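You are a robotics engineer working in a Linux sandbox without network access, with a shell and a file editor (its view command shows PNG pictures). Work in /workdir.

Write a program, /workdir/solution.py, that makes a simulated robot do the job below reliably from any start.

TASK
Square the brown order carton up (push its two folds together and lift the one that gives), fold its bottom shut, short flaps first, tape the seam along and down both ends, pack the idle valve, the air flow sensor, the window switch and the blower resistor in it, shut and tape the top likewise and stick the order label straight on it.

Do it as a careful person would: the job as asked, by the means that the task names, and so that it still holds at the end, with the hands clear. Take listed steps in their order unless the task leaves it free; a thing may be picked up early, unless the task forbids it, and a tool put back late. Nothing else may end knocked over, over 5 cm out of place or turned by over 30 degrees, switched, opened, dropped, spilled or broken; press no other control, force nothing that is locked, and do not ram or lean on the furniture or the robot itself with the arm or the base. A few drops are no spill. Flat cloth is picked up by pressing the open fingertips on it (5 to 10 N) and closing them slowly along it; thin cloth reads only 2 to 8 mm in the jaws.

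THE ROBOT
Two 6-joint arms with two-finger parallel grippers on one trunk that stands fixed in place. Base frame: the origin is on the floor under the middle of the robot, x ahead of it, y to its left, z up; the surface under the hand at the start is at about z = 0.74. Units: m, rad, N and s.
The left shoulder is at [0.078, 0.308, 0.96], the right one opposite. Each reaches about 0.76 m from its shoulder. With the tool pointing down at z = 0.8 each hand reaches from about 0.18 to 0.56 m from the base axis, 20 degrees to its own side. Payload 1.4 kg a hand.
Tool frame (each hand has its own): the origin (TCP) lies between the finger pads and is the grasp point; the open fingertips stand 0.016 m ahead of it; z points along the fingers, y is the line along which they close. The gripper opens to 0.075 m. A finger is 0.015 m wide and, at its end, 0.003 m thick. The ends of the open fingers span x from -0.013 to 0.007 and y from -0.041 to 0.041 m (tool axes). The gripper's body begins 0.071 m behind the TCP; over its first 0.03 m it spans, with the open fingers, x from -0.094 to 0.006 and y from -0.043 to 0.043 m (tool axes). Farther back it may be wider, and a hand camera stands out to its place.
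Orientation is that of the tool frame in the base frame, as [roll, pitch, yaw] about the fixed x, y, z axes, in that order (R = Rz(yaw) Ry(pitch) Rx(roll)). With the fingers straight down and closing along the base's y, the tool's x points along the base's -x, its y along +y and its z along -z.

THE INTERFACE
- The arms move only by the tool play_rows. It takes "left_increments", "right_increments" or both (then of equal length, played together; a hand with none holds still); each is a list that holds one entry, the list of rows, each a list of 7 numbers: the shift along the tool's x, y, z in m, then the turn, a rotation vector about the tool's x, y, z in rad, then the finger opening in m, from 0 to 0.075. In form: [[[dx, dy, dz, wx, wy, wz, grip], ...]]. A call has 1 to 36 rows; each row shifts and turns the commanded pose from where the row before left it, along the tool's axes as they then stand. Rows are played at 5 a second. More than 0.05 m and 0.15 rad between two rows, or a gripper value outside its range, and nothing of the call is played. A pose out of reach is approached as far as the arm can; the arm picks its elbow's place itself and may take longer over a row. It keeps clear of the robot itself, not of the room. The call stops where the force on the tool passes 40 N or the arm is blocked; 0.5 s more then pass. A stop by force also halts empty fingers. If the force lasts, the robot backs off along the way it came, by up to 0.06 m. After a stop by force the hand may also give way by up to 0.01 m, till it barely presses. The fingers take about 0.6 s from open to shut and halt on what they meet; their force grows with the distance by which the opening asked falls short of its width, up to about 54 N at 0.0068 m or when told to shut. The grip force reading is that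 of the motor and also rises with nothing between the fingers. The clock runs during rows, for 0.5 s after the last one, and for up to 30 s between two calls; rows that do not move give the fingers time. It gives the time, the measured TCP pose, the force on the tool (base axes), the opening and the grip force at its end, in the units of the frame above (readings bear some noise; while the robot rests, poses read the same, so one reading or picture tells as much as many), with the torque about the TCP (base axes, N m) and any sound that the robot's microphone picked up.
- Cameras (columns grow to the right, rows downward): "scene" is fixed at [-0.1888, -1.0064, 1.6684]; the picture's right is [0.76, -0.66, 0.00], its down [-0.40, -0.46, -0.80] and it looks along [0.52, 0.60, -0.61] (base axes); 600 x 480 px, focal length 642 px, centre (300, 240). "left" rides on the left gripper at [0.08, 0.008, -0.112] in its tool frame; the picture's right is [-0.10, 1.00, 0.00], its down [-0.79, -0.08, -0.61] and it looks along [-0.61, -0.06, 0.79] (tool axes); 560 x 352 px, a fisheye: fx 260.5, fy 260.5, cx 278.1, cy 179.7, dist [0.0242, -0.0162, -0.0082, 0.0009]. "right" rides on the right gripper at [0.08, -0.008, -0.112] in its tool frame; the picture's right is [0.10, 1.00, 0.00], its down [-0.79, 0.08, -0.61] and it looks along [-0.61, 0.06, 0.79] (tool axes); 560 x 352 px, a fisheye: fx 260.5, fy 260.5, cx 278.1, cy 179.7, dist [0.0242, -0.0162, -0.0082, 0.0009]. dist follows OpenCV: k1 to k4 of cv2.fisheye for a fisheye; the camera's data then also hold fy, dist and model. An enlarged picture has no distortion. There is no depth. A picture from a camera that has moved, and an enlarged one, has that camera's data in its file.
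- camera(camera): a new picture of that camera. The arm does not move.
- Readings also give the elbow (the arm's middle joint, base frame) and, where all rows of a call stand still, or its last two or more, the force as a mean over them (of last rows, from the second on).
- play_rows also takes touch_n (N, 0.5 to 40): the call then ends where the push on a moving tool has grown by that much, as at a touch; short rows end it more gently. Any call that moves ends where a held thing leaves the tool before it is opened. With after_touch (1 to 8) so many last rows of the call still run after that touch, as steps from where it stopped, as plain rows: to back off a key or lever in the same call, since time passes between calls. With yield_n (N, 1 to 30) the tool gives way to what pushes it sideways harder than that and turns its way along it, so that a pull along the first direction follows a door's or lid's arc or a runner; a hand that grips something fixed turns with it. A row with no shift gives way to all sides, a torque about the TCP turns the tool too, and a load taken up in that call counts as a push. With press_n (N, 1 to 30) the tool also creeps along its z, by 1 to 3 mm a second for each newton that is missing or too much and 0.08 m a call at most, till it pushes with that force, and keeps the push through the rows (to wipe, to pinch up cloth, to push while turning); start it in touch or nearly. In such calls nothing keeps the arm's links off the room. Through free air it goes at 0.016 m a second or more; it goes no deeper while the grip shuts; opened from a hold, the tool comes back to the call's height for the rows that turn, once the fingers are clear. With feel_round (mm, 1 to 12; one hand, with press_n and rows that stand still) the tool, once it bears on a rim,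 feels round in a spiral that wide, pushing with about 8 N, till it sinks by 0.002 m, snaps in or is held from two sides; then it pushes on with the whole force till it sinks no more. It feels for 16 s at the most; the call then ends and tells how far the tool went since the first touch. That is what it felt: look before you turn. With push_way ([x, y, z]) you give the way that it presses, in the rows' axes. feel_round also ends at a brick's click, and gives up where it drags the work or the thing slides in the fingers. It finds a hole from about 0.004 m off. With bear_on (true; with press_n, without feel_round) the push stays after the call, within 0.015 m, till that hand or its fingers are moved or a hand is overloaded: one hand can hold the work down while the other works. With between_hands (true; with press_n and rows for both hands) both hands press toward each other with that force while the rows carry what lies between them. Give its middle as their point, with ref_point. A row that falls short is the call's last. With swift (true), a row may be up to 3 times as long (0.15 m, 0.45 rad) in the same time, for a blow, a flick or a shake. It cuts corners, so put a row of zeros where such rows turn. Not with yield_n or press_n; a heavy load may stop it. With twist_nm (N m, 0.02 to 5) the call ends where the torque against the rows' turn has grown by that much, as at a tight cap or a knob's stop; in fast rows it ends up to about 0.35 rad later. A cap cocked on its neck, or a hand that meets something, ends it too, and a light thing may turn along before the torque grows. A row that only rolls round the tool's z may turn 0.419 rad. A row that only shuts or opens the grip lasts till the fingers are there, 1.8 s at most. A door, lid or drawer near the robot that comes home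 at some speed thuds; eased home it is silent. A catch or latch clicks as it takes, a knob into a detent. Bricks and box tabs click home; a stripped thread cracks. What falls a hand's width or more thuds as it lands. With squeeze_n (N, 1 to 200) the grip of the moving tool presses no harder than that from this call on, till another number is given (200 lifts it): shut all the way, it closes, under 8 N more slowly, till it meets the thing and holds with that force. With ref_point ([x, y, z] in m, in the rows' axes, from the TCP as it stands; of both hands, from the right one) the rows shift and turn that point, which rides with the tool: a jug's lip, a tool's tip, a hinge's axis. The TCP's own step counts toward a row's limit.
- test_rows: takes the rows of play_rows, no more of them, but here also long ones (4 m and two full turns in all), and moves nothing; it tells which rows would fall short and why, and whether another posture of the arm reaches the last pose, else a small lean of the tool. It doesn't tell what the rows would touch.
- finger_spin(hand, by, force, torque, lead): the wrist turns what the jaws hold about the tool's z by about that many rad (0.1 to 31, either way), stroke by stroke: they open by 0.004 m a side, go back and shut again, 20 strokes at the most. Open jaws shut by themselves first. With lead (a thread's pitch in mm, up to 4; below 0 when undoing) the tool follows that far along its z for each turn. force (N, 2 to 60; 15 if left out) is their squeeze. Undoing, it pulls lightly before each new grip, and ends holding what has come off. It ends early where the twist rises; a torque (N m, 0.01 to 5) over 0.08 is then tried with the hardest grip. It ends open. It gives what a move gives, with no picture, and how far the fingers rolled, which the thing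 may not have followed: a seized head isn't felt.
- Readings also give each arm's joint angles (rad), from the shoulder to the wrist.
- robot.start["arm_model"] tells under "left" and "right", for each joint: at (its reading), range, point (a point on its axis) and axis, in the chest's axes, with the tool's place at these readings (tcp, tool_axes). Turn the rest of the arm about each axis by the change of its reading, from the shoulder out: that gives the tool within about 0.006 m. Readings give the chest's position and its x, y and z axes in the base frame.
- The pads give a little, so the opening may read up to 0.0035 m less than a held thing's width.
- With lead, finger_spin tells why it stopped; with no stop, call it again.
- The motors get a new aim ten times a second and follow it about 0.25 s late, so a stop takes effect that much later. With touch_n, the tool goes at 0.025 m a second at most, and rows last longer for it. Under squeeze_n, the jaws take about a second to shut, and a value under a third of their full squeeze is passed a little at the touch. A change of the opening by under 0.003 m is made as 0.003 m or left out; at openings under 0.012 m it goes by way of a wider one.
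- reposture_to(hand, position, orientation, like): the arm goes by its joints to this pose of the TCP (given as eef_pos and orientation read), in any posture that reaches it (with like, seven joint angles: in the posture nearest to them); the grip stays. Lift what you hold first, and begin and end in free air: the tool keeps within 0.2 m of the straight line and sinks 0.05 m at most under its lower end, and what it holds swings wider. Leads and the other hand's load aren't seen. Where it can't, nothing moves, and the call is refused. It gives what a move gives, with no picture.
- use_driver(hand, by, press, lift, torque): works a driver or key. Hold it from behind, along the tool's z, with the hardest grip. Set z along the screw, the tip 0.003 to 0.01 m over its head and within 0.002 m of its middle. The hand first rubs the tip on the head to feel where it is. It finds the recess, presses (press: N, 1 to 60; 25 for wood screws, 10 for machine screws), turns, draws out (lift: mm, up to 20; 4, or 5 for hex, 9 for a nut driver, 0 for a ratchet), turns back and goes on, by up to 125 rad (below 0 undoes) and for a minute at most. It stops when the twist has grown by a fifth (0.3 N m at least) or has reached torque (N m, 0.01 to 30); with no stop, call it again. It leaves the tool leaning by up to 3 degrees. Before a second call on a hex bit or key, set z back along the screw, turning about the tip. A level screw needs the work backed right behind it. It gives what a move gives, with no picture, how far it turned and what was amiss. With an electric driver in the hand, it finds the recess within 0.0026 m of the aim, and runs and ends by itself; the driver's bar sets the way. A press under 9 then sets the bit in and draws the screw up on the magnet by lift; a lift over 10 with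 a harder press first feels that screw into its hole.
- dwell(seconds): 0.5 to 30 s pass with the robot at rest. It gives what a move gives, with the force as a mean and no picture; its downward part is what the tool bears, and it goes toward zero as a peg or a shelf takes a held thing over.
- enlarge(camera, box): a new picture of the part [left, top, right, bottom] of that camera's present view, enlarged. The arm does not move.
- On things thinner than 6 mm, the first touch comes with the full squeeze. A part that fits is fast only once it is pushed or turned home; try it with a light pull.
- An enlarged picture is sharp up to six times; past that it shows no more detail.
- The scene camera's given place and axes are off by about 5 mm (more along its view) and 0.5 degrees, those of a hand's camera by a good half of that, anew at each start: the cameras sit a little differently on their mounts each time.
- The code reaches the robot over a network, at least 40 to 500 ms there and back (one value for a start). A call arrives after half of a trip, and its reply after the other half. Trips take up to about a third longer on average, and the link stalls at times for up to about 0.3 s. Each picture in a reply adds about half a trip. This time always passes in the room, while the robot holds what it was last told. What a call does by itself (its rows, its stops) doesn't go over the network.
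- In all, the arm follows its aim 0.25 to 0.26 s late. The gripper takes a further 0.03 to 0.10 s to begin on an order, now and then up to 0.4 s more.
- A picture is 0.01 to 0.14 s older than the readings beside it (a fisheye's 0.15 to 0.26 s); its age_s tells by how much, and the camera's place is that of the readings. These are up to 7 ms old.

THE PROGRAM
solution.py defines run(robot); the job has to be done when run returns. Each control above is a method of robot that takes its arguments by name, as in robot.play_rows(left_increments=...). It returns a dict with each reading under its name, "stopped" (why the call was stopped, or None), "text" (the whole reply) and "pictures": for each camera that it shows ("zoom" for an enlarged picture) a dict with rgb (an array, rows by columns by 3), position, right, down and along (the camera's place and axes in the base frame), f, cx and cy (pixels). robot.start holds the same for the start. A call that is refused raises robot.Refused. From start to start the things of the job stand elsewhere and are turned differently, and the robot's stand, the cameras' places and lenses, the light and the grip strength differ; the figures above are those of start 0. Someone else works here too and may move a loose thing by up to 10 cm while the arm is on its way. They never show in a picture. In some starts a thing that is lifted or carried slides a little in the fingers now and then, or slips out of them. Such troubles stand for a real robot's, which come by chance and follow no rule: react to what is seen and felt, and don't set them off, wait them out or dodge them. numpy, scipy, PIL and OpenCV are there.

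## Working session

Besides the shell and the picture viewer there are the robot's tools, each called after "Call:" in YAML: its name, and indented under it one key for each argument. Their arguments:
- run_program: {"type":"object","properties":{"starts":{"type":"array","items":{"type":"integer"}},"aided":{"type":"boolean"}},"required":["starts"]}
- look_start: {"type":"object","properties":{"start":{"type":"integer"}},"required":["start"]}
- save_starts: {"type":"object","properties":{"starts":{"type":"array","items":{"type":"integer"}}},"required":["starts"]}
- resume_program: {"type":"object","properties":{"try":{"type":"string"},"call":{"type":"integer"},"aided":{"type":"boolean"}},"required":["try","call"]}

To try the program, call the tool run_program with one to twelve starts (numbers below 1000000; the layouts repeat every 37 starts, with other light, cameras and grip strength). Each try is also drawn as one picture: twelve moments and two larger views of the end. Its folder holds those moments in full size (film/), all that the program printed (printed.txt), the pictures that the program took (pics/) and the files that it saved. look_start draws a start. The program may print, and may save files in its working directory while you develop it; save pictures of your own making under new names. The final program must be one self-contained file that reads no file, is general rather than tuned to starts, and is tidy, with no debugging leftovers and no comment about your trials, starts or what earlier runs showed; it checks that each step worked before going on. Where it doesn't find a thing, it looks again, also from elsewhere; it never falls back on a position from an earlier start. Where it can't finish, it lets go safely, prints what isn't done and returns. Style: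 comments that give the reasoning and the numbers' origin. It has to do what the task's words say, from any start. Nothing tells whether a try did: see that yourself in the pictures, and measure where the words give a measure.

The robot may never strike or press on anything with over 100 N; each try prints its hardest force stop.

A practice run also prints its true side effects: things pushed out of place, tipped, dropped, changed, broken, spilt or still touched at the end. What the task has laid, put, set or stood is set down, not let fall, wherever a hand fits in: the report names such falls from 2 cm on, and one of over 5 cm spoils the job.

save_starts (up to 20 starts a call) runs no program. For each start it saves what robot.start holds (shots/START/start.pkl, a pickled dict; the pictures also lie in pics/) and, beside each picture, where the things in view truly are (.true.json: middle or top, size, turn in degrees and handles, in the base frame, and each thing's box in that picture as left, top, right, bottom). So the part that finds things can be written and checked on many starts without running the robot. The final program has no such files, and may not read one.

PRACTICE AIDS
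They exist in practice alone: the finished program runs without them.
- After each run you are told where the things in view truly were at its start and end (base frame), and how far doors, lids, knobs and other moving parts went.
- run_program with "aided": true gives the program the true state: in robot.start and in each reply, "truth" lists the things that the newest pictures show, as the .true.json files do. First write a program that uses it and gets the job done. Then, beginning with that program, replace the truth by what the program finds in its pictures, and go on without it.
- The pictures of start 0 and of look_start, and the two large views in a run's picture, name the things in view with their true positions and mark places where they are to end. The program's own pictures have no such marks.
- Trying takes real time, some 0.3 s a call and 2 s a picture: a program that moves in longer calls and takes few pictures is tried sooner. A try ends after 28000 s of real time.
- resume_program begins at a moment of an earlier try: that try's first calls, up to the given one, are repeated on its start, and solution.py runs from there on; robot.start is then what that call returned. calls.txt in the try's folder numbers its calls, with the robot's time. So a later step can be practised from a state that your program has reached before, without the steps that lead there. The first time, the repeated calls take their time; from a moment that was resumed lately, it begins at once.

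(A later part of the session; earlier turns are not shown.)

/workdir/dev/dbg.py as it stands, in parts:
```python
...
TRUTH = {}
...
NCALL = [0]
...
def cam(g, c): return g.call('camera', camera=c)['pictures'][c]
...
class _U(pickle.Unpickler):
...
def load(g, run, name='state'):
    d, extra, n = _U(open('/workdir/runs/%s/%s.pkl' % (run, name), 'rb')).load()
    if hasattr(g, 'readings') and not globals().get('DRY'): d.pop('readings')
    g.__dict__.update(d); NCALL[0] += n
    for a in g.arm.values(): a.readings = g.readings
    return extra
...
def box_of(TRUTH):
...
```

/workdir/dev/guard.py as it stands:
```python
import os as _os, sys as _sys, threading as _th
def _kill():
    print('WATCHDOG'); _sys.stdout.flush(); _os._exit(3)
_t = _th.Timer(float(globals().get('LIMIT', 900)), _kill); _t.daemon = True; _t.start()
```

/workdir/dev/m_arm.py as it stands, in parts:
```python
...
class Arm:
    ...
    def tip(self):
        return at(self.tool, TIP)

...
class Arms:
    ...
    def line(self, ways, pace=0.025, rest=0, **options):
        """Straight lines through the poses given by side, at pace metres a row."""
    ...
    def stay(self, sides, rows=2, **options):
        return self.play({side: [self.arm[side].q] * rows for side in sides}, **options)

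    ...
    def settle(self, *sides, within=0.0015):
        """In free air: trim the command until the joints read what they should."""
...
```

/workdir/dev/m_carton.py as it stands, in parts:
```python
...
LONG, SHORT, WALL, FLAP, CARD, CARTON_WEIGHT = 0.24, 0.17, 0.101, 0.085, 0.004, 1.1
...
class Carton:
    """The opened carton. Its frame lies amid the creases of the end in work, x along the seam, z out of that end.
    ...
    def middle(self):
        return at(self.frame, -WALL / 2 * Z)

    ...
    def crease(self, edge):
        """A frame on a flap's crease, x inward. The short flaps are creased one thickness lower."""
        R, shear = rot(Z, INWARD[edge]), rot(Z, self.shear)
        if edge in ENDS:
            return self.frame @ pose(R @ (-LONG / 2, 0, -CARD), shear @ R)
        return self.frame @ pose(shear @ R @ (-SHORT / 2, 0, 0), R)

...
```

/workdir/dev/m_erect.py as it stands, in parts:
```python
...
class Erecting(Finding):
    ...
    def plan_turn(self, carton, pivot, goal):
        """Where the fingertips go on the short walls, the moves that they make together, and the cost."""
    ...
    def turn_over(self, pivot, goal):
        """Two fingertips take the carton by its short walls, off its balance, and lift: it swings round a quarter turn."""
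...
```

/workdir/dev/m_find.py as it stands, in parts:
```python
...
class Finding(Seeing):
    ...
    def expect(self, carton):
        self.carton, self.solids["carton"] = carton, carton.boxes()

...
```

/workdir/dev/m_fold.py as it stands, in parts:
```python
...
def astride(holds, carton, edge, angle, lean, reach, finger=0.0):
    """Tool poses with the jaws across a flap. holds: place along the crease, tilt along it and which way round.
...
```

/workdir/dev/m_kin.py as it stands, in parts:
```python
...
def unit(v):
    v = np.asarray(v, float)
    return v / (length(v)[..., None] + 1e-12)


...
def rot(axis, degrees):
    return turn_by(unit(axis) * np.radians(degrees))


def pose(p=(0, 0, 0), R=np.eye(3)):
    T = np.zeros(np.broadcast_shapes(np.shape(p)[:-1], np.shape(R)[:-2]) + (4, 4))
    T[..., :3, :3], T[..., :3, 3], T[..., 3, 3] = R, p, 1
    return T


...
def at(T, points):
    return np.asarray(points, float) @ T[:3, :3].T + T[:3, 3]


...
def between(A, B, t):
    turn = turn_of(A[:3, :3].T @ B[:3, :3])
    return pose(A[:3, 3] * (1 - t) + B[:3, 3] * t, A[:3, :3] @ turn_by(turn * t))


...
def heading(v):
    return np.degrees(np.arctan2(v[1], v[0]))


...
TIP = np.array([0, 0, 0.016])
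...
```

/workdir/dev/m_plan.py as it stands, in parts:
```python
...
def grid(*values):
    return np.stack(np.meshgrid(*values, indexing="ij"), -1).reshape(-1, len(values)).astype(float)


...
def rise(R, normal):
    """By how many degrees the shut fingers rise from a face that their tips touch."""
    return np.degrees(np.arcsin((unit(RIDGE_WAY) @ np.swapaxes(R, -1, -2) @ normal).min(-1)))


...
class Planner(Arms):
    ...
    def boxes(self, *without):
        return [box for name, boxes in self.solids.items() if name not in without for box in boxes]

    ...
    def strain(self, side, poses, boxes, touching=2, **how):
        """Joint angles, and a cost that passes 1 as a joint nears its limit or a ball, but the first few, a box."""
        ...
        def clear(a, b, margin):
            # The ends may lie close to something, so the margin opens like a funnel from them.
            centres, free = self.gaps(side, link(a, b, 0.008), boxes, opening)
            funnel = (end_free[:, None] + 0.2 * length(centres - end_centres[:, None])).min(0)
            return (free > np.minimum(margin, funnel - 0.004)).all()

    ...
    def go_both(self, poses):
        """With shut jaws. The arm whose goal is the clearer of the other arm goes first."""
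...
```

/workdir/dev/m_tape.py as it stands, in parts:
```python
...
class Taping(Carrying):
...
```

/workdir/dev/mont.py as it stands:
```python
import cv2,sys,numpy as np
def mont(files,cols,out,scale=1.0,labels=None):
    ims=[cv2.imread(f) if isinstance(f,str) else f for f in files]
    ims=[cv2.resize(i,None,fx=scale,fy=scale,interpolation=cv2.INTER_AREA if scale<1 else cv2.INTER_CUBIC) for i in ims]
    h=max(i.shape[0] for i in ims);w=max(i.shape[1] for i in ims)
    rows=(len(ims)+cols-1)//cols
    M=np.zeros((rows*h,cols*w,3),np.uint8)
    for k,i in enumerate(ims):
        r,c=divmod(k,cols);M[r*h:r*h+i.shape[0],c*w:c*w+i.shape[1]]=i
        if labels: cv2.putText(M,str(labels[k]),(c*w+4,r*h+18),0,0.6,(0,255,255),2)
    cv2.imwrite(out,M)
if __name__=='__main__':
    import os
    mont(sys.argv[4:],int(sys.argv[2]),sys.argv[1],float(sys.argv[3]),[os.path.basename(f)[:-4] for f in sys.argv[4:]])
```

View /workdir/tmp/a.png

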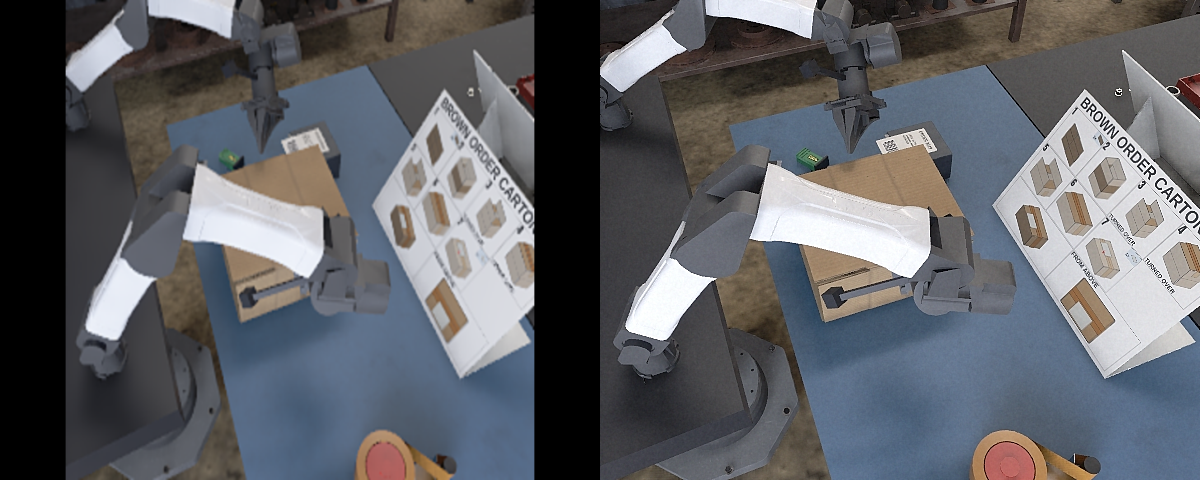

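```bash
cd /workdir && cat dev/mk.sh dev/last.sh dev/p.sh dev/stubs.py dev/dry.py && cat > tmp/run.py <<'E'
def run(robot):
    g=Taping(robot); load(g,'059_start1','open')
    p0=g.play
    def play(*a,**k):
        r=p0(*a,**k); TRUTH.clear(); cam(g,'scene')
        print(NCALL[0],TRUTH.get('left wall',{}).get('now'),[(s[0],g.arm[s].tip.round(3),((g.arm[s].tip-at(g.arm[s].aim,TIP))*1000).round()) for s in SIDES]); return r
    g.play=play
    c=g.carton; goal=pose((*(c.middle+.01*c.frame[:3,2])[:2],g.table+c.height),c.frame[:3,:3]@rot(X,-90))
    print(c.frame)
    g.turn_over((0,0,-.019),goal)
E
dev/mk.sh $(cat dev/mods) < tmp/run.py
```

```text
#!/bin/bash
# usage: mk.sh mod1 mod2 ... (stdin = experiment)
cd /workdir; (for m in "$@"; do cat dev/$m.py; echo; done; cat; cat dev/guard.py) > solution.py; python3 -m py_compile solution.py
#!/bin/bash
# last.sh [pattern] [cols] [scale] [tailN] : montage of the newest run's pictures
cd /workdir; d=${D:-$(ls -d runs/* | sort -V | tail -1)}; python3 dev/mont.py ${O:-tmp/a.png} ${2:-3} ${3:-1} $(ls $d/pics/*.png | sort -V | grep -v /000_ | grep -E "${1:-.}" | tail -${4:-12}); echo $d
#!/bin/bash
cd /workdir; d=${D:-$(ls -d runs/* | sort -V | tail -1)}; cat $d/printed.txt
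def _find_all(self):
    self.__dict__.update(self.robot.world); self.eye=W['eye']; self.on_table=within(self.outline,GROUND)>.004
    for h,q in zip(SIDES,TOUR[-1]): self.arm[h].q=q.copy(); self.arm[h].grip=0; self.arm[h].sent=forward(h,q)
    self.wait(.5)
Finding.find_all=_find_all
Finding.look=lambda self,side:None
def _find_carton(self,*a,**k): self.view_carton(0)
Finding.find_carton=_find_carton
"""dry.py [starts|all] [-v]: run solution.py on a purely kinematic robot with perception stubbed"""
import os; os.environ['OMP_NUM_THREADS']=os.environ['OPENBLAS_NUM_THREADS']='1'
import pickle,sys,io,contextlib,traceback,time,copy,signal,multiprocessing as mp
src=open('/workdir/solution.py').read(); src=src[:src.index('import os as _os')] if 'import os as _os' in src else src
exec(compile(src,'/workdir/solution.py','exec'))
W=_U(open('/workdir/dev/worlds.pkl','rb')).load()
LOG=[];CLOCK=[0]
def call(self,control,**a):
    CLOCK[0]+=a.get('seconds',0)+.3+sum([.5+.2*len(a[k][0]) for k in a if k.endswith('increments')][:1]); self.readings['clock']=CLOCK[0]
    for h,arm in self.arm.items():
        T=forward(h,arm.q-arm.unread(arm.q)); self.readings[h+'_eef_pos']=T[:3,3]; self.readings[h+'_orientation']=Rotation.from_matrix(T[:3,:3]).as_euler('xyz'); self.readings[h+'_finger_gap']=arm.grip
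    return dict(self.readings,stopped=None,text='heard: rip, rip',pictures=dict(self.robot.start['pictures'],zoom=self.robot.start['pictures']['scene']))
Arms.call=call; save=lambda g,name='',**k:LOG.append('[%s]'%name); TRACE=0
trace=rep=angles=zoomat=hzoom=lambda *a,**k:None
def note(g,side,way,costs): LOG.append('%s%s %.1f'%(sys._getframe(1).f_code.co_name[:6],side[0].upper(),min(costs)))
play0=Arms.play
def play(self,paths,**k):
    for h,p in paths.items():
        q,m=inverse(h,forward(h,np.array(p)))
        if m.min()<.0: LOG.append('LOW(%s %s %.2f)'%([f.name for f in traceback.extract_stack() if f.name not in ('play','line','stay','go')][-1],h[0],m.min()))
    return play0(self,paths,**k)
Arms.play=play
exec(open('/workdir/dev/stubs.py').read())
def one(s):
    class Fake:
        start=pickle.load(open('/workdir/shots/%d/start.pkl'%s,'rb')); world=copy.deepcopy(W[s])
        class Refused(Exception): pass
    LOG.clear();CLOCK[0]=41;t=time.time();out=io.StringIO();signal.signal(signal.SIGALRM,lambda *a:1/0);signal.alarm(500)
    try:
        with contextlib.redirect_stdout(out): run(Fake())
        end='ok'
    except Failed as e: end='FAILED '+str(e)+' in '+'>'.join(f.name for f in traceback.extract_tb(e.__traceback__)[2:])
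    except Exception: end=traceback.format_exc()[-700:]
    signal.alarm(0)
    log=LOG if '-v' in sys.argv else [l for l in LOG if not l.split()[-1].replace('.','').replace('-','').isdigit() and l[0]!='[' or l[0]!='[' and float(l.split()[-1])>float(os.environ.get('OVER',2))]
    return '%d: %s => %s (sim %.0f cpu %.0f)'%(s,', '.join(log),end,CLOCK[0],time.time()-t)+('\n'+out.getvalue() if '-p' in sys.argv else '')
if __name__=='__main__':
    a=[x for x in sys.argv[1:] if x[0]!='-']; starts=range(37) if a==['all'] else [int(x) for x in a] or [12]
    with mp.Pool(2) as p:
        for r in p.imap(one,starts): print(r,flush=True)
```

Call:
resume_program:
  try: "059_start1"
  call: 56
  aided: true

```text
start 1: the program ran to its end; ended at 146 s after 22 calls; force stops 0; side effects: none; picture: runs/060_start1/film.png
truly, at the start (base frame, m): brown order carton middle [0.459, -0.215, 0.743], turned -92.0 degrees; idle valve middle [0.513, 0.012, 0.759], turned -91.0 degrees; brown order carton inside top [0.414, -0.214, 0.829], turned -92.0 degrees; air flow sensor middle [0.324, -0.033, 0.754], turned 9.0 degrees; window switch middle [0.33, 0.112, 0.756], turned 68.0 degrees; blower resistor middle [0.428, 0.127, 0.756], turned 120.0 degrees; order label middle [0.618, 0.024, 0.816], turned -92.0 degrees; brown order carton left bottom flap middle [0.37, -0.177, 0.749], turned to 0.0 degrees (shut 90.0, open 0.0); brown order carton front bottom flap middle [0.365, -0.212, 0.743], turned to 0.0 degrees (shut 90.0, open 0.0); brown order carton left wall middle [0.46, -0.18, 0.749], turned to 2.0 degrees (shut 90.0, open 0.0); brown order carton back bottom flap middle [0.359, -0.382, 0.752], turned to 0.0 degrees (shut 90.0, open 0.0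); brown order carton back wall middle [0.452, -0.385, 0.752], turned to 178.0 degrees (shut 90.0, open 0.0); brown order carton right bottom flap middle [0.361, -0.417, 0.746], turned to -0.0 degrees (shut 90.0, open 0.0); brown order carton left top flap middle [0.55, -0.184, 0.749], turned to 0.0 degrees (shut 90.0, open 0.0); brown order carton front top flap middle [0.553, -0.219, 0.743], turned to 0.0 degrees (shut 90.0, open 0.0); brown order carton right wall middle [0.451, -0.421, 0.746], turned to 2.0 degrees (shut 90.0, open 0.0)
truly, at the end (base frame, m): brown order carton middle [0.464, -0.163, 0.743], turned -93.0 degrees; idle valve middle [0.513, 0.012, 0.759], turned -91.0 degrees; brown order carton inside top [0.42, -0.161, 0.829], turned -93.0 degrees; air flow sensor middle [0.323, -0.027, 0.754], turned 16.0 degrees; window switch middle [0.33, 0.112, 0.756], turned 68.0 degrees; blower resistor middle [0.428, 0.127, 0.756], turned 120.0 degrees; order label middle [0.618, 0.024, 0.816], turned -92.0 degrees; brown order carton left wall middle [0.469, -0.07, 0.825], turned to 70.1 degrees (shut 90.0, open 0.0); brown order carton right wall middle [0.457, -0.314, 0.824], turned to 70.1 degrees (shut 90.0, open 0.0); brown order carton left bottom flap middle [0.379, -0.066, 0.825], turned to 0.2 degrees (shut 90.0, open 0.0); brown order carton left top flap middle [0.559, -0.076, 0.825], turned to 1.2 degrees (shut 90.0, open 0.0); brown order carton right bottom flap middle [0.367, -0.309, 0.824], turned to -0.0 degrees (shut 90.0, open 0.0); brown order carton back wall middle [0.461, -0.221, 0.906], turned to 109.9 degrees (shut 90.0, open 0.0); brown order carton right top flap middle [0.546, -0.318, 0.824], turned to 0.0 degrees (shut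 90.0, open 0.0); brown order carton back bottom flap middle [0.368, -0.216, 0.906], turned to 0.1 degrees (shut 90.0, open 0.0); brown order carton back top flap middle [0.555, -0.226, 0.907], turned to -0.9 degrees (shut 90.0, open 0.0)
truly, parts that move: brown order carton left bottom flap turns from 90 (shut) to 0 (open) degrees: 0 at the start, 0 to 0.2 on the way, 0.2 at the end; brown order carton front bottom flap turns from 90 (shut) to 0 (open) degrees: 0 at the start, 0 to 1.3 on the way, 1.2 at the end; brown order carton left wall turns from 90 (shut) to 0 (open) degrees: 2 at the start, 2 to 135 on the way, 70.1 at the end; brown order carton back bottom flap turns from 90 (shut) to 0 (open) degrees: 0 at the start, 0 to 0.1 on the way, 0.1 at the end; brown order carton back wall turns from 90 (shut) to 0 (open) degrees: 178 at the start, 45 to 178 on the way, 109.9 at the end; brown order carton right bottom flap turns from 90 (shut) to 0 (open) degrees: -0 at the start, -0 to -0 on the way, -0 at the end; brown order carton left top flap turns from 90 (shut) to 0 (open) degrees: 0 at the start, 0 to 1.2 on the way, 1.2 at the end; brown order carton front top flap turns from 90 (shut) to 0 (open) degrees: 0 at the start, 0 to 0 on the way, 0 at the end
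[[-0.0528  0.     -0.9986  0.408 ]
 [-0.9986 -0.      0.0528 -0.1952]
 [ 0.      1.      0.      0.8229]
 [ 0.      0.      0.      1.    ]]
turn_over left[0.] [(13, -47, -81)]
58 93.8 [('l', array([0.33 , 0.275, 1.125]), array([-1., -1.,  5.])), ('r', array([ 0.422, -0.347,  0.82 ]), array([-4., -1., -1.]))]
60 93.8 [('l', array([ 0.435, -0.044,  0.812]), array([-1.,  1., -5.])), ('r', array([ 0.422, -0.347,  0.821]), array([-4., -1., -1.]))]
62 93.8 [('l', array([ 0.438, -0.046,  0.82 ]), array([ 2., -2.,  2.])), ('r', array([ 0.427, -0.347,  0.822]), array([ 1., -1.,  0.]))]
64 93.8 [('l', array([ 0.435, -0.045,  0.818]), array([-2., -1.,  1.])), ('r', array([ 0.427, -0.347,  0.822]), array([ 1., -1.,  0.]))]
66 93.8 [('l', array([ 0.435, -0.046,  0.819]), array([-1., -1.,  1.])), ('r', array([ 0.427, -0.347,  0.822]), array([ 1., -1.,  0.]))]
68 93.5 [('l', array([ 0.435, -0.069,  0.819]), array([-0.,  1.,  2.])), ('r', array([ 0.427, -0.323,  0.823]), array([-0., -2.,  1.]))]
70 93.3 [('l', array([ 0.436, -0.071,  0.82 ]), array([ 1., -1.,  3.])), ('r', array([ 0.427, -0.322,  0.823]), array([ 0., -0.,  2.]))]
72 79.2 [('l', array([ 0.453, -0.084,  0.945]), array([ -3., -13.,  12.])), ('r', array([ 0.446, -0.301,  0.953]), array([-3., 21., 15.]))]
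   l up err [ -3. -13.  12.] [-8.  3. -2.]
   r up err [-3. 21. 15.] [-1. -1. -2.]
74 74.8 [('l', array([ 0.453, -0.085,  0.914]), array([ -4., -14.,  17.])), ('r', array([ 0.445, -0.301,  0.914]), array([-3., 21., 12.]))]
76 72.0 [('l', array([ 0.457, -0.075,  0.899]), array([ 1., -4.,  1.])), ('r', array([ 0.447, -0.309,  0.909]), array([-1., 13.,  7.]))]
78 70.1 [('l', array([ 0.458, -0.048,  0.898]), array([-0., -2.,  1.])), ('r', array([ 0.449, -0.345,  0.905]), array([2., 3., 4.]))]
```

```bash
cd /workdir && ls runs/060_start1/film; cat > tmp/run.py <<'E'
def run(robot):
    g=Taping(robot); load(g,'059_start1','open')
    p0=g.play
    def play(*a,**k):
        r=p0(*a,**k); TRUTH.clear(); cam(g,'scene'); cam(g,'left'); cam(g,'right')
        print(NCALL[0],TRUTH.get('left wall',{}).get('now'),[(s[0],g.arm[s].tip.round(3).tolist(),((g.arm[s].tip-at(g.arm[s].aim,TIP))*1000).round().tolist()) for s in SIDES],end=''); box_of(TRUTH); return r
    self=g
    c=carton=g.carton; goal=pose((*(c.middle+.01*c.frame[:3,2])[:2],g.table+c.height),c.frame[:3,:3]@rot(X,-90)); pivot=(0,0,-.019)
    tips, moves, cost = self.plan_turn(carton, pivot, goal)
    outward = {side: unit(at(tips[side], TIP) - at(carton.frame, pivot)) @ carton.frame[:3, 0] * carton.frame[:3, 0] for side in SIDES}
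    for s in SIDES: print(tips[s][:3,:3].T.round(2).tolist(),rise(tips[s][:3,:3],outward[s]))
    self.go_both({side: pose(0.025 * outward[side]) @ tips[side] for side in SIDES})
    self.settle(*SIDES)
    self.line(tips, pace=0.005)
    g.play=play
    self.stay(SIDES, 4, push={side: -5 * outward[side] for side in SIDES})
    for arm in self.arm.values():
        arm.weight, arm.weight_at = CARTON_WEIGHT / 2, TIP
    for t in (.1,.2,.35,.5,.7):
        self.line({side: between(pose(),moves[1],t) @ tips[side] for side in SIDES}, pace=0.008)
E
dev/mk.sh $(cat dev/mods) < tmp/run.py
```

```text
00_0s.png
01_12s.png
02_39s.png
03_59s.png
04_70s.png
05_87s.png
06_125s.png
07_131s.png
08_133s.png
09_136s.png
10_145s.png
11_146s.png
```

Call:
resume_program:
  try: "059_start1"
  call: 56
  aided: true

```text
start 1: the program ran to its end; ended at 143 s after 30 calls; force stops 0; side effects: wj carton right is still touched; wj carton left is still touched; picture: runs/061_start1/film.png
truly, at the start (base frame, m): brown order carton middle [0.459, -0.215, 0.743], turned -92.0 degrees; idle valve middle [0.513, 0.012, 0.759], turned -91.0 degrees; brown order carton inside top [0.414, -0.214, 0.829], turned -92.0 degrees; air flow sensor middle [0.324, -0.033, 0.754], turned 9.0 degrees; window switch middle [0.33, 0.112, 0.756], turned 68.0 degrees; blower resistor middle [0.428, 0.127, 0.756], turned 120.0 degrees; order label middle [0.618, 0.024, 0.816], turned -92.0 degrees; brown order carton left bottom flap middle [0.37, -0.177, 0.749], turned to 0.0 degrees (shut 90.0, open 0.0); brown order carton front bottom flap middle [0.365, -0.212, 0.743], turned to 0.0 degrees (shut 90.0, open 0.0); brown order carton left wall middle [0.46, -0.18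, 0.749], turned to 2.0 degrees (shut 90.0, open 0.0); brown order carton back bottom flap middle [0.359, -0.382, 0.752], turned to 0.0 degrees (shut 90.0, open 0.0); brown order carton back wall middle [0.452, -0.385, 0.752], turned to 178.0 degrees (shut 90.0, open 0.0); brown order carton right bottom flap middle [0.361, -0.417, 0.746], turned to -0.0 degrees (shut 90.0, open 0.0); brown order carton left top flap middle [0.55, -0.184, 0.749], turned to 0.0 degrees (shut 90.0, open 0.0); brown order carton front top flap middle [0.553, -0.219, 0.743], turned to 0.0 degrees (shut 90.0, open 0.0); brown order carton right wall middle [0.451, -0.421, 0.746], turned to 2.0 degrees (shut 90.0, open 0.0)
truly, at the end (base frame, m): brown order carton middle [0.412, -0.205, 0.81], turned -95.0 degrees; idle valve middle [0.513, 0.012, 0.759], turned -91.0 degrees; air flow sensor middle [0.324, -0.033, 0.754], turned 9.0 degrees; window switch middle [0.33, 0.112, 0.756], turned 68.0 degrees; blower resistor middle [0.428, 0.127, 0.756], turned 120.0 degrees; order label middle [0.618, 0.024, 0.816], turned -92.0 degrees; brown order carton left wall middle [0.466, -0.083, 0.885], turned to 92.1 degrees (shut 90.0, open 0.0); brown order carton right wall middle [0.446, -0.326, 0.885], turned to 92.1 degrees (shut 90.0, open 0.0); brown order carton left bottom flap middle [0.388, -0.077, 0.93], turned to -0.0 degrees (shut 90.0, open 0.0); brown order carton right bottom flap middle [0.369, -0.32, 0.93], turned to 0.0 degrees (shut 90.0, open 0.0); brown order carton left top flap middle [0.543, -0.091, 0.839], turned to 1.2 degrees (shut 90.0, open 0.0); brown order carton right top flap middle [0.523, -0.333, 0.84], turned to 0.0 degrees (shut 90.0, open 0.0); brown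 order carton back wall middle [0.5, -0.205, 0.96], turned to 87.9 degrees (shut 90.0, open 0.0); brown order carton back bottom flap middle [0.419, -0.198, 1.007], turned to 0.0 degrees (shut 90.0, open 0.0); brown order carton front bottom flap middle [0.332, -0.198, 0.858], turned to 1.1 degrees (shut 90.0, open 0.0); brown order carton back top flap middle [0.581, -0.212, 0.913], turned to -1.0 degrees (shut 90.0, open 0.0)
truly, parts that move: brown order carton left bottom flap turns from 90 (shut) to 0 (open) degrees: 0 at the start, 0 to 0 on the way, -0 at the end; brown order carton front bottom flap turns from 90 (shut) to 0 (open) degrees: 0 at the start, 0 to 1.2 on the way, 1.1 at the end; brown order carton left wall turns from 90 (shut) to 0 (open) degrees: 2 at the start, 2 to 94 on the way, 92.1 at the end; brown order carton back bottom flap turns from 90 (shut) to 0 (open) degrees: 0 at the start, 0 to 0 on the way, 0 at the end; brown order carton back wall turns from 90 (shut) to 0 (open) degrees: 178 at the start, 86 to 178 on the way, 87.9 at the end; brown order carton right bottom flap turns from 90 (shut) to 0 (open) degrees: -0 at the start, -0 to -0 on the way, 0 at the end; brown order carton left top flap turns from 90 (shut) to 0 (open) degrees: 0 at the start, 0 to 1.2 on the way, 1.2 at the end; brown order carton front top flap turns from 90 (shut) to 0 (open) degrees: 0 at the start, 0 to 1.1 on the way, 1.1 at the end
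[[-0.58, -0.46, 0.67], [-0.79, 0.51, -0.34], [-0.18, -0.73, -0.66]] 32.0830479308798
[[-0.97, 0.21, -0.14], [0.02, 0.62, 0.78], [0.26, 0.75, -0.6]] 28.917875001918926
66 93.6 [('l', [0.437, -0.07, 0.819], [2.0, -0.0, 1.0]), ('r', [0.427, -0.321, 0.824], [-0.0, 1.0, 2.0])]  box [ 0.455 -0.204  0.829] yaw -95.6 z [ 1.  -0.1 -0. ]
70 92.3 [('l', [0.44, -0.072, 0.83], [3.0, -2.0, 1.0]), ('r', [0.431, -0.322, 0.835], [1.0, -0.0, 2.0])]  box [ 0.456 -0.205  0.834] yaw -95.0 z [ 1.   -0.09 -0.03]
74 92.1 [('l', [0.44, -0.071, 0.84], [0.0, -2.0, -0.0]), ('r', [0.433, -0.322, 0.847], [1.0, -0.0, 2.0])]  box [ 0.454 -0.205  0.835] yaw -93.9 z [ 1.   -0.07 -0.05]
78 92.1 [('l', [0.441, -0.073, 0.857], [-1.0, -3.0, -0.0]), ('r', [0.436, -0.323, 0.864], [1.0, -1.0, 1.0])]  box [ 0.455 -0.205  0.85 ] yaw -93.6 z [ 0.98 -0.06 -0.16]
82 92.1 [('l', [0.446, -0.072, 0.875], [-0.0, -2.0, -0.0]), ('r', [0.439, -0.321, 0.881], [1.0, 1.0, 1.0])]  box [ 0.456 -0.204  0.864] yaw -94.2 z [ 0.95 -0.07 -0.29]
86 92.1 [('l', [0.45, -0.073, 0.899], [0.0, -3.0, 0.0]), ('r', [0.443, -0.322, 0.904], [1.0, 0.0, 1.0])]  box [ 0.456 -0.204  0.885] yaw -94.3 z [ 0.86 -0.07 -0.5 ]
```

```bash
cd /workdir && sed -i 's/for t in (.1,.2,.35,.5,.7)/for t in (.4,.7,.8,.9,1,1)/' tmp/run.py && dev/mk.sh $(cat dev/mods) < tmp/run.py
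```

```text
(no output)
```

Call:
resume_program:
  try: "059_start1"
  call: 56
  aided: true

```text
start 1: the program ran to its end; ended at 145 s after 34 calls; force stops 0; side effects: none; picture: runs/062_start1/film.png
truly, at the start (base frame, m): brown order carton middle [0.459, -0.215, 0.743], turned -92.0 degrees; idle valve middle [0.513, 0.012, 0.759], turned -91.0 degrees; brown order carton inside top [0.414, -0.214, 0.829], turned -92.0 degrees; air flow sensor middle [0.324, -0.033, 0.754], turned 9.0 degrees; window switch middle [0.33, 0.112, 0.756], turned 68.0 degrees; blower resistor middle [0.428, 0.127, 0.756], turned 120.0 degrees; order label middle [0.618, 0.024, 0.816], turned -92.0 degrees; brown order carton left bottom flap middle [0.37, -0.177, 0.749], turned to 0.0 degrees (shut 90.0, open 0.0); brown order carton front bottom flap middle [0.365, -0.212, 0.743], turned to 0.0 degrees (shut 90.0, open 0.0); brown order carton left wall middle [0.46, -0.18, 0.749], turned to 2.0 degrees (shut 90.0, open 0.0); brown order carton back bottom flap middle [0.359, -0.382, 0.752], turned to 0.0 degrees (shut 90.0, open 0.0); brown order carton back wall middle [0.452, -0.385, 0.752], turned to 178.0 degrees (shut 90.0, open 0.0); brown order carton right bottom flap middle [0.361, -0.417, 0.746], turned to -0.0 degrees (shut 90.0, open 0.0); brown order carton left top flap middle [0.55, -0.184, 0.749], turned to 0.0 degrees (shut 90.0, open 0.0); brown order carton front top flap middle [0.553, -0.219, 0.743], turned to 0.0 degrees (shut 90.0, open 0.0); brown order carton right wall middle [0.451, -0.421, 0.746], turned to 2.0 degrees (shut 90.0, open 0.0)
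truly, at the end (base frame, m): brown order carton middle [0.461, -0.171, 0.743], turned -95.0 degrees; idle valve middle [0.513, 0.012, 0.759], turned -91.0 degrees; air flow sensor middle [0.323, -0.031, 0.754], turned 12.0 degrees; window switch middle [0.33, 0.112, 0.756], turned 68.0 degrees; blower resistor middle [0.428, 0.127, 0.756], turned 120.0 degrees; order label middle [0.618, 0.024, 0.816], turned -92.0 degrees; brown order carton back wall middle [0.459, -0.192, 0.915], turned to 97.2 degrees (shut 90.0, open 0.0); brown order carton left wall middle [0.47, -0.06, 0.829], turned to 82.8 degrees (shut 90.0, open 0.0); brown order carton right wall middle [0.45, -0.303, 0.829], turned to 82.8 degrees (shut 90.0, open 0.0); brown order carton back bottom flap middle [0.365, -0.185, 0.915], turned to 0.1 degrees (shut 90.0, open 0.0); brown order carton left bottom flap middle [0.38, -0.053, 0.829], turned to 0.0 degrees (shut 90.0, open 0.0); brown order carton right bottom flap middle [0.36, -0.296, 0.828], turned to 0.0 degrees (shut 90.0, open 0.0); brown order carton back top flap middle [0.552, -0.2, 0.916], turned to -0.9 degrees (shut 90.0, open 0.0); brown order carton left top flap middle [0.56, -0.069, 0.829], turned to 1.2 degrees (shut 90.0, open 0.0); brown order carton right top flap middle [0.539, -0.311, 0.828], turned to 0.0 degrees (shut 90.0, open 0.0); brown order carton front bottom flap middle [0.367, -0.163, 0.743], turned to 1.0 degrees (shut 90.0, open 0.0)
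truly, parts that move: brown order carton left bottom flap turns from 90 (shut) to 0 (open) degrees: 0 at the start, 0 to 0 on the way, 0 at the end; brown order carton front bottom flap turns from 90 (shut) to 0 (open) degrees: 0 at the start, 0 to 1.2 on the way, 1 at the end; brown order carton left wall turns from 90 (shut) to 0 (open) degrees: 2 at the start, 2 to 94 on the way, 82.8 at the end; brown order carton back bottom flap turns from 90 (shut) to 0 (open) degrees: 0 at the start, 0 to 0.1 on the way, 0.1 at the end; brown order carton back wall turns from 90 (shut) to 0 (open) degrees: 178 at the start, 86 to 178 on the way, 97.2 at the end; brown order carton right bottom flap turns from 90 (shut) to 0 (open) degrees: -0 at the start, -0 to -0 on the way, 0 at the end; brown order carton left top flap turns from 90 (shut) to 0 (open) degrees: 0 at the start, 0 to 1.2 on the way, 1.2 at the end; brown order carton front top flap turns from 90 (shut) to 0 (open) degrees: 0 at the start, 0 to 0.2 on the way, 0.2 at the end
[[-0.58, -0.46, 0.67], [-0.79, 0.51, -0.34], [-0.18, -0.73, -0.66]] 32.0830479308798
[[-0.97, 0.21, -0.14], [0.02, 0.62, 0.78], [0.26, 0.75, -0.6]] 28.917875001918926
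66 93.5 [('l', [0.436, -0.071, 0.819], [1.0, -1.0, 2.0]), ('r', [0.427, -0.321, 0.823], [-1.0, 0.0, 1.0])]  box [ 0.455 -0.205  0.829] yaw -95.6 z [ 1.  -0.1 -0. ]
70 60.3 [('l', [0.446, -0.081, 0.876], [3.0, -10.0, 12.0]), ('r', [0.433, -0.307, 0.875], [-3.0, 15.0, 7.0])]  box [ 0.458 -0.201  0.855] yaw -96.4 z [ 0.99 -0.11 -0.01]
74 61.1 [('l', [0.448, -0.081, 0.908], [-2.0, -11.0, 10.0]), ('r', [0.439, -0.306, 0.911], [-3.0, 16.0, 9.0])]  box [ 0.46  -0.195  0.862] yaw -95.5 z [ 1.   -0.1  -0.01]
78 73.0 [('l', [0.45, -0.083, 0.922], [-2.0, -12.0, 12.0]), ('r', [0.442, -0.305, 0.924], [-3.0, 18.0, 10.0])]  box [ 0.458 -0.186  0.85 ] yaw -96.0 z [ 0.99 -0.1  -0.  ]
82 82.8 [('l', [0.452, -0.084, 0.938], [-3.0, -13.0, 16.0]), ('r', [0.444, -0.302, 0.94], [-2.0, 20.0, 14.0])]  box [ 0.46  -0.183  0.829] yaw -95.0 z [ 1.   -0.09  0.  ]
86 82.8 [('l', [0.454, -0.085, 0.947], [-3.0, -14.0, 14.0]), ('r', [0.446, -0.302, 0.95], [-3.0, 21.0, 13.0])]  box [ 0.46  -0.183  0.829] yaw -95.0 z [ 1.   -0.09  0.  ]
90 82.8 [('l', [0.452, -0.084, 0.946], [-4.0, -13.0, 13.0]), ('r', [0.446, -0.302, 0.95], [-3.0, 21.0, 13.0])]  box [ 0.46  -0.183  0.829] yaw -95.0 z [ 1.   -0.09  0.  ]
```

```bash
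cd /workdir && cat dev/off.py; cat > tmp/c1.py <<'E'
import os; os.environ['OMP_NUM_THREADS']='1'
MODS=open('dev/mods').read().split();exec(open('dev/off.py').read())
import copy
W=_U(open('dev/worlds.pkl','rb')).load()
def world(s):
    class F: start=pickle.load(open('shots/%d/start.pkl'%s,'rb'))
    g=Taping(F()); g.__dict__.update(copy.deepcopy(W[s])); return g
if __name__=='__main__':
  for s in range(37):
    g=world(s); flat=g.flat
    c=Carton(flat @ pose((0, -WALL / 2, (SHORT + CARD) / 2), rot(X, 90)), WALL + FLAP); g.expect(c)
    edge=max(SIDES,key=lambda e:c.crease(e)[2,3])
    holds=grid((-.04,0,.04),range(-70,71,5),(1,-1)); out=[]
    for lean in (0,-10,-20):
        r=[]
        for side in SIDES:
            T=astride(holds,c,edge,0,lean,FLAP-.028)
            cost=np.maximum(g.strain(side,T,g.boxes('carton')+c.boxes(**{edge:180}),opening=.04,alone=True)[1],g.strain(side,pose(.04*c.frame[:3,2])@T,g.boxes('carton'),opening=.04,alone=True)[1]); k=cost.argmin()
            r.append((round(cost[k],1),side[0],int((cost<1).sum()),int(holds[k,1])))
        out.append('%.1f %s n%d t%d'%min(r))
    print(s,c.middle[:2].round(2),round(heading(flat[:3,0])),' | '.join(out))
E
timeout 300 python3 tmp/c1.py
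```

```text
import sys,pickle,json,cv2,glob
sys.path.insert(0,'/workdir/dev')
from mont import mont
for _m in globals().get('MODS',('m_kin','m_arm','dbg')): exec(compile(open('/workdir/dev/%s.py'%_m).read(),_m,'exec'))
def loadpic(f):
    p=json.load(open(f[:-3]+'json'));p['rgb']=cv2.imread(f)[...,::-1].copy()
    for k in ('position','right','down','along'): p[k]=np.array(p[k])
    return p
def rect(p,T,xr,yr,r,grid=.02):
    B,A=np.meshgrid(np.arange(yr[1],yr[0],-r),np.arange(*xr,r),indexing='ij')
    uv=fproj(p,at(T,np.stack([A,B,A*0],-1))).astype('f')
    o=cv2.remap(p['rgb'][...,::-1].copy(),uv[...,0],uv[...,1],cv2.INTER_CUBIC)
    if grid:
        for a in np.arange(*yr,grid):
            y=int((yr[1]-a)/r);cv2.line(o,(0,y),(o.shape[1],y),(0,255,255),1);cv2.putText(o,'%d'%round(a*100),(0,y-2),0,.4,(255,255,255))
        for a in np.arange(*xr,grid):
            y=int((a-xr[0])/r);cv2.line(o,(y,0),(y,o.shape[0]),(0,255,255),1);cv2.putText(o,'%d'%round(a*100),(y+2,o.shape[0]-4),0,.4,(255,255,255))
    return o
0 [ 0.54 -0.25] -95 0.0 l n61 t40 | 0.0 l n54 t-5 | 0.0 l n41 t0
1 [ 0.46 -0.22] -92 0.2 l n19 t35 | 0.0 l n26 t45 | 0.0 l n21 t35
2 [ 0.36 -0.23] -85 6.1 l n0 t55 | 3.7 l n0 t70 | 2.2 l n0 t70
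3 [ 0.42 -0.36] -109 0.2 l n19 t65 | 0.0 l n20 t50 | 0.0 l n22 t50
4 [ 0.46 -0.36] -102 0.1 l n30 t35 | 0.0 l n30 t50 | 0.0 l n25 t45
5 [ 0.43 -0.28] -116 0.2 l n6 t40 | 0.0 l n47 t-5 | 0.0 l n50 t10
6 [ 0.44 -0.28] -103 0.2 l n24 t65 | 0.0 l n29 t45 | 0.0 l n28 t35
7 [ 0.54 -0.28] -93 0.0 l n49 t25 | 0.0 l n45 t5 | 0.0 l n34 t10
8 [ 0.49 -0.24] -91 0.1 l n38 t35 | 0.0 l n32 t45 | 0.0 l n27 t35
9 [ 0.53 -0.07] -119 0.0 r n10 t-20 | 0.0 l n96 t-30 | 0.0 l n95 t-30
10 [ 0.48 -0.21] -54 0.3 l n5 t60 | 0.0 r n23 t-5 | 0.0 r n30 t-30
11 [ 0.45 -0.12] -113 0.9 l n1 t-25 | 0.0 l n57 t-25 | 0.0 l n77 t-25
12 [0.46 0.02] -78 1.8 l n0 t15 | 0.0 l n33 t30 | 0.0 l n39 t-5
13 [ 0.54 -0.16] -110 0.1 l n11 t-30 | 0.0 l n87 t-30 | 0.0 l n81 t-30
14 [ 0.33 -0.27] -97 6.1 l n0 t55 | 1.6 l n0 t70 | 1.1 l n0 t70
15 [ 0.5 -0.1] -64 0.3 l n27 t40 | 0.0 l n27 t25 | 0.0 l n25 t40
16 [ 0.39 -0.34] -78 4.2 l n0 t50 | 1.5 r n0 t-15 | 0.8 r n2 t-25
17 [ 0.37 -0.08] -74 21.6 l n0 t35 | 2.1 l n0 t45 | 2.3 r n0 t40
18 [ 0.47 -0.27] -96 0.2 l n34 t35 | 0.0 l n30 t45 | 0.0 l n25 t40
19 [ 0.52 -0.1 ] -87 0.5 l n30 t15 | 0.0 l n57 t-5 | 0.0 l n50 t-15
20 [ 0.51 -0.24] -86 0.0 l n48 t35 | 0.0 l n40 t45 | 0.0 l n29 t40
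21 [ 0.35 -0.23] -82 7.7 l n0 t55 | 7.2 l n0 t55 | 6.2 l n0 t55
22 [ 0.4  -0.12] -78 3.2 l n0 t45 | 1.0 l n0 t40 | 0.2 l n3 t65
23 [ 0.43 -0.13] 3 1.1 r n0 t35 | 0.0 r n18 t45 | 0.0 r n26 t15
24 [ 0.52 -0.24] -88 0.0 l n18 t35 | 0.0 l n45 t35 | 0.0 l n30 t30
25 [ 0.54 -0.26] -124 0.0 l n95 t-30 | 0.0 l n96 t-30 | 0.0 l n92 t-30
26 [ 0.43 -0.04] -86 6.4 l n0 t5 | 0.0 l n17 t25 | 0.0 l n34 t35
27 [0.39 0.02] -74 17.1 l n0 t30 | 0.5 l n2 t35 | 0.3 r n3 t-35
28 [ 0.46 -0.23] -93 0.0 l n23 t35 | 0.0 l n26 t45 | 0.0 l n21 t30
29 [ 0.5  -0.18] -76 0.1 l n40 t35 | 0.0 l n33 t50 | 0.0 l n26 t45
30 [ 0.45 -0.03] -74 1.7 l n0 t20 | 0.0 l n21 t35 | 0.0 l n31 t50
31 [ 0.43 -0.24] -111 0.0 l n26 t20 | 0.0 l n48 t-5 | 0.0 l n47 t15
32 [ 0.32 -0.29] -115 1.2 l n0 t45 | 0.0 l n9 t55 | 0.0 l n13 t55
33 [ 0.42 -0.25] -111 0.0 l n19 t25 | 0.0 l n44 t0 | 0.0 l n44 t25
34 [ 0.54 -0.18] -98 0.0 l n59 t25 | 0.0 l n70 t-15 | 0.0 l n59 t-15
35 [ 0.44 -0.22] -79 0.8 l n2 t70 | 0.3 l n4 t70 | 0.2 l n5 t60
36 [ 0.34 -0.24] -59 17.7 l n0 t60 | 2.6 r n0 t-20 | 3.3 r n0 t-25
```

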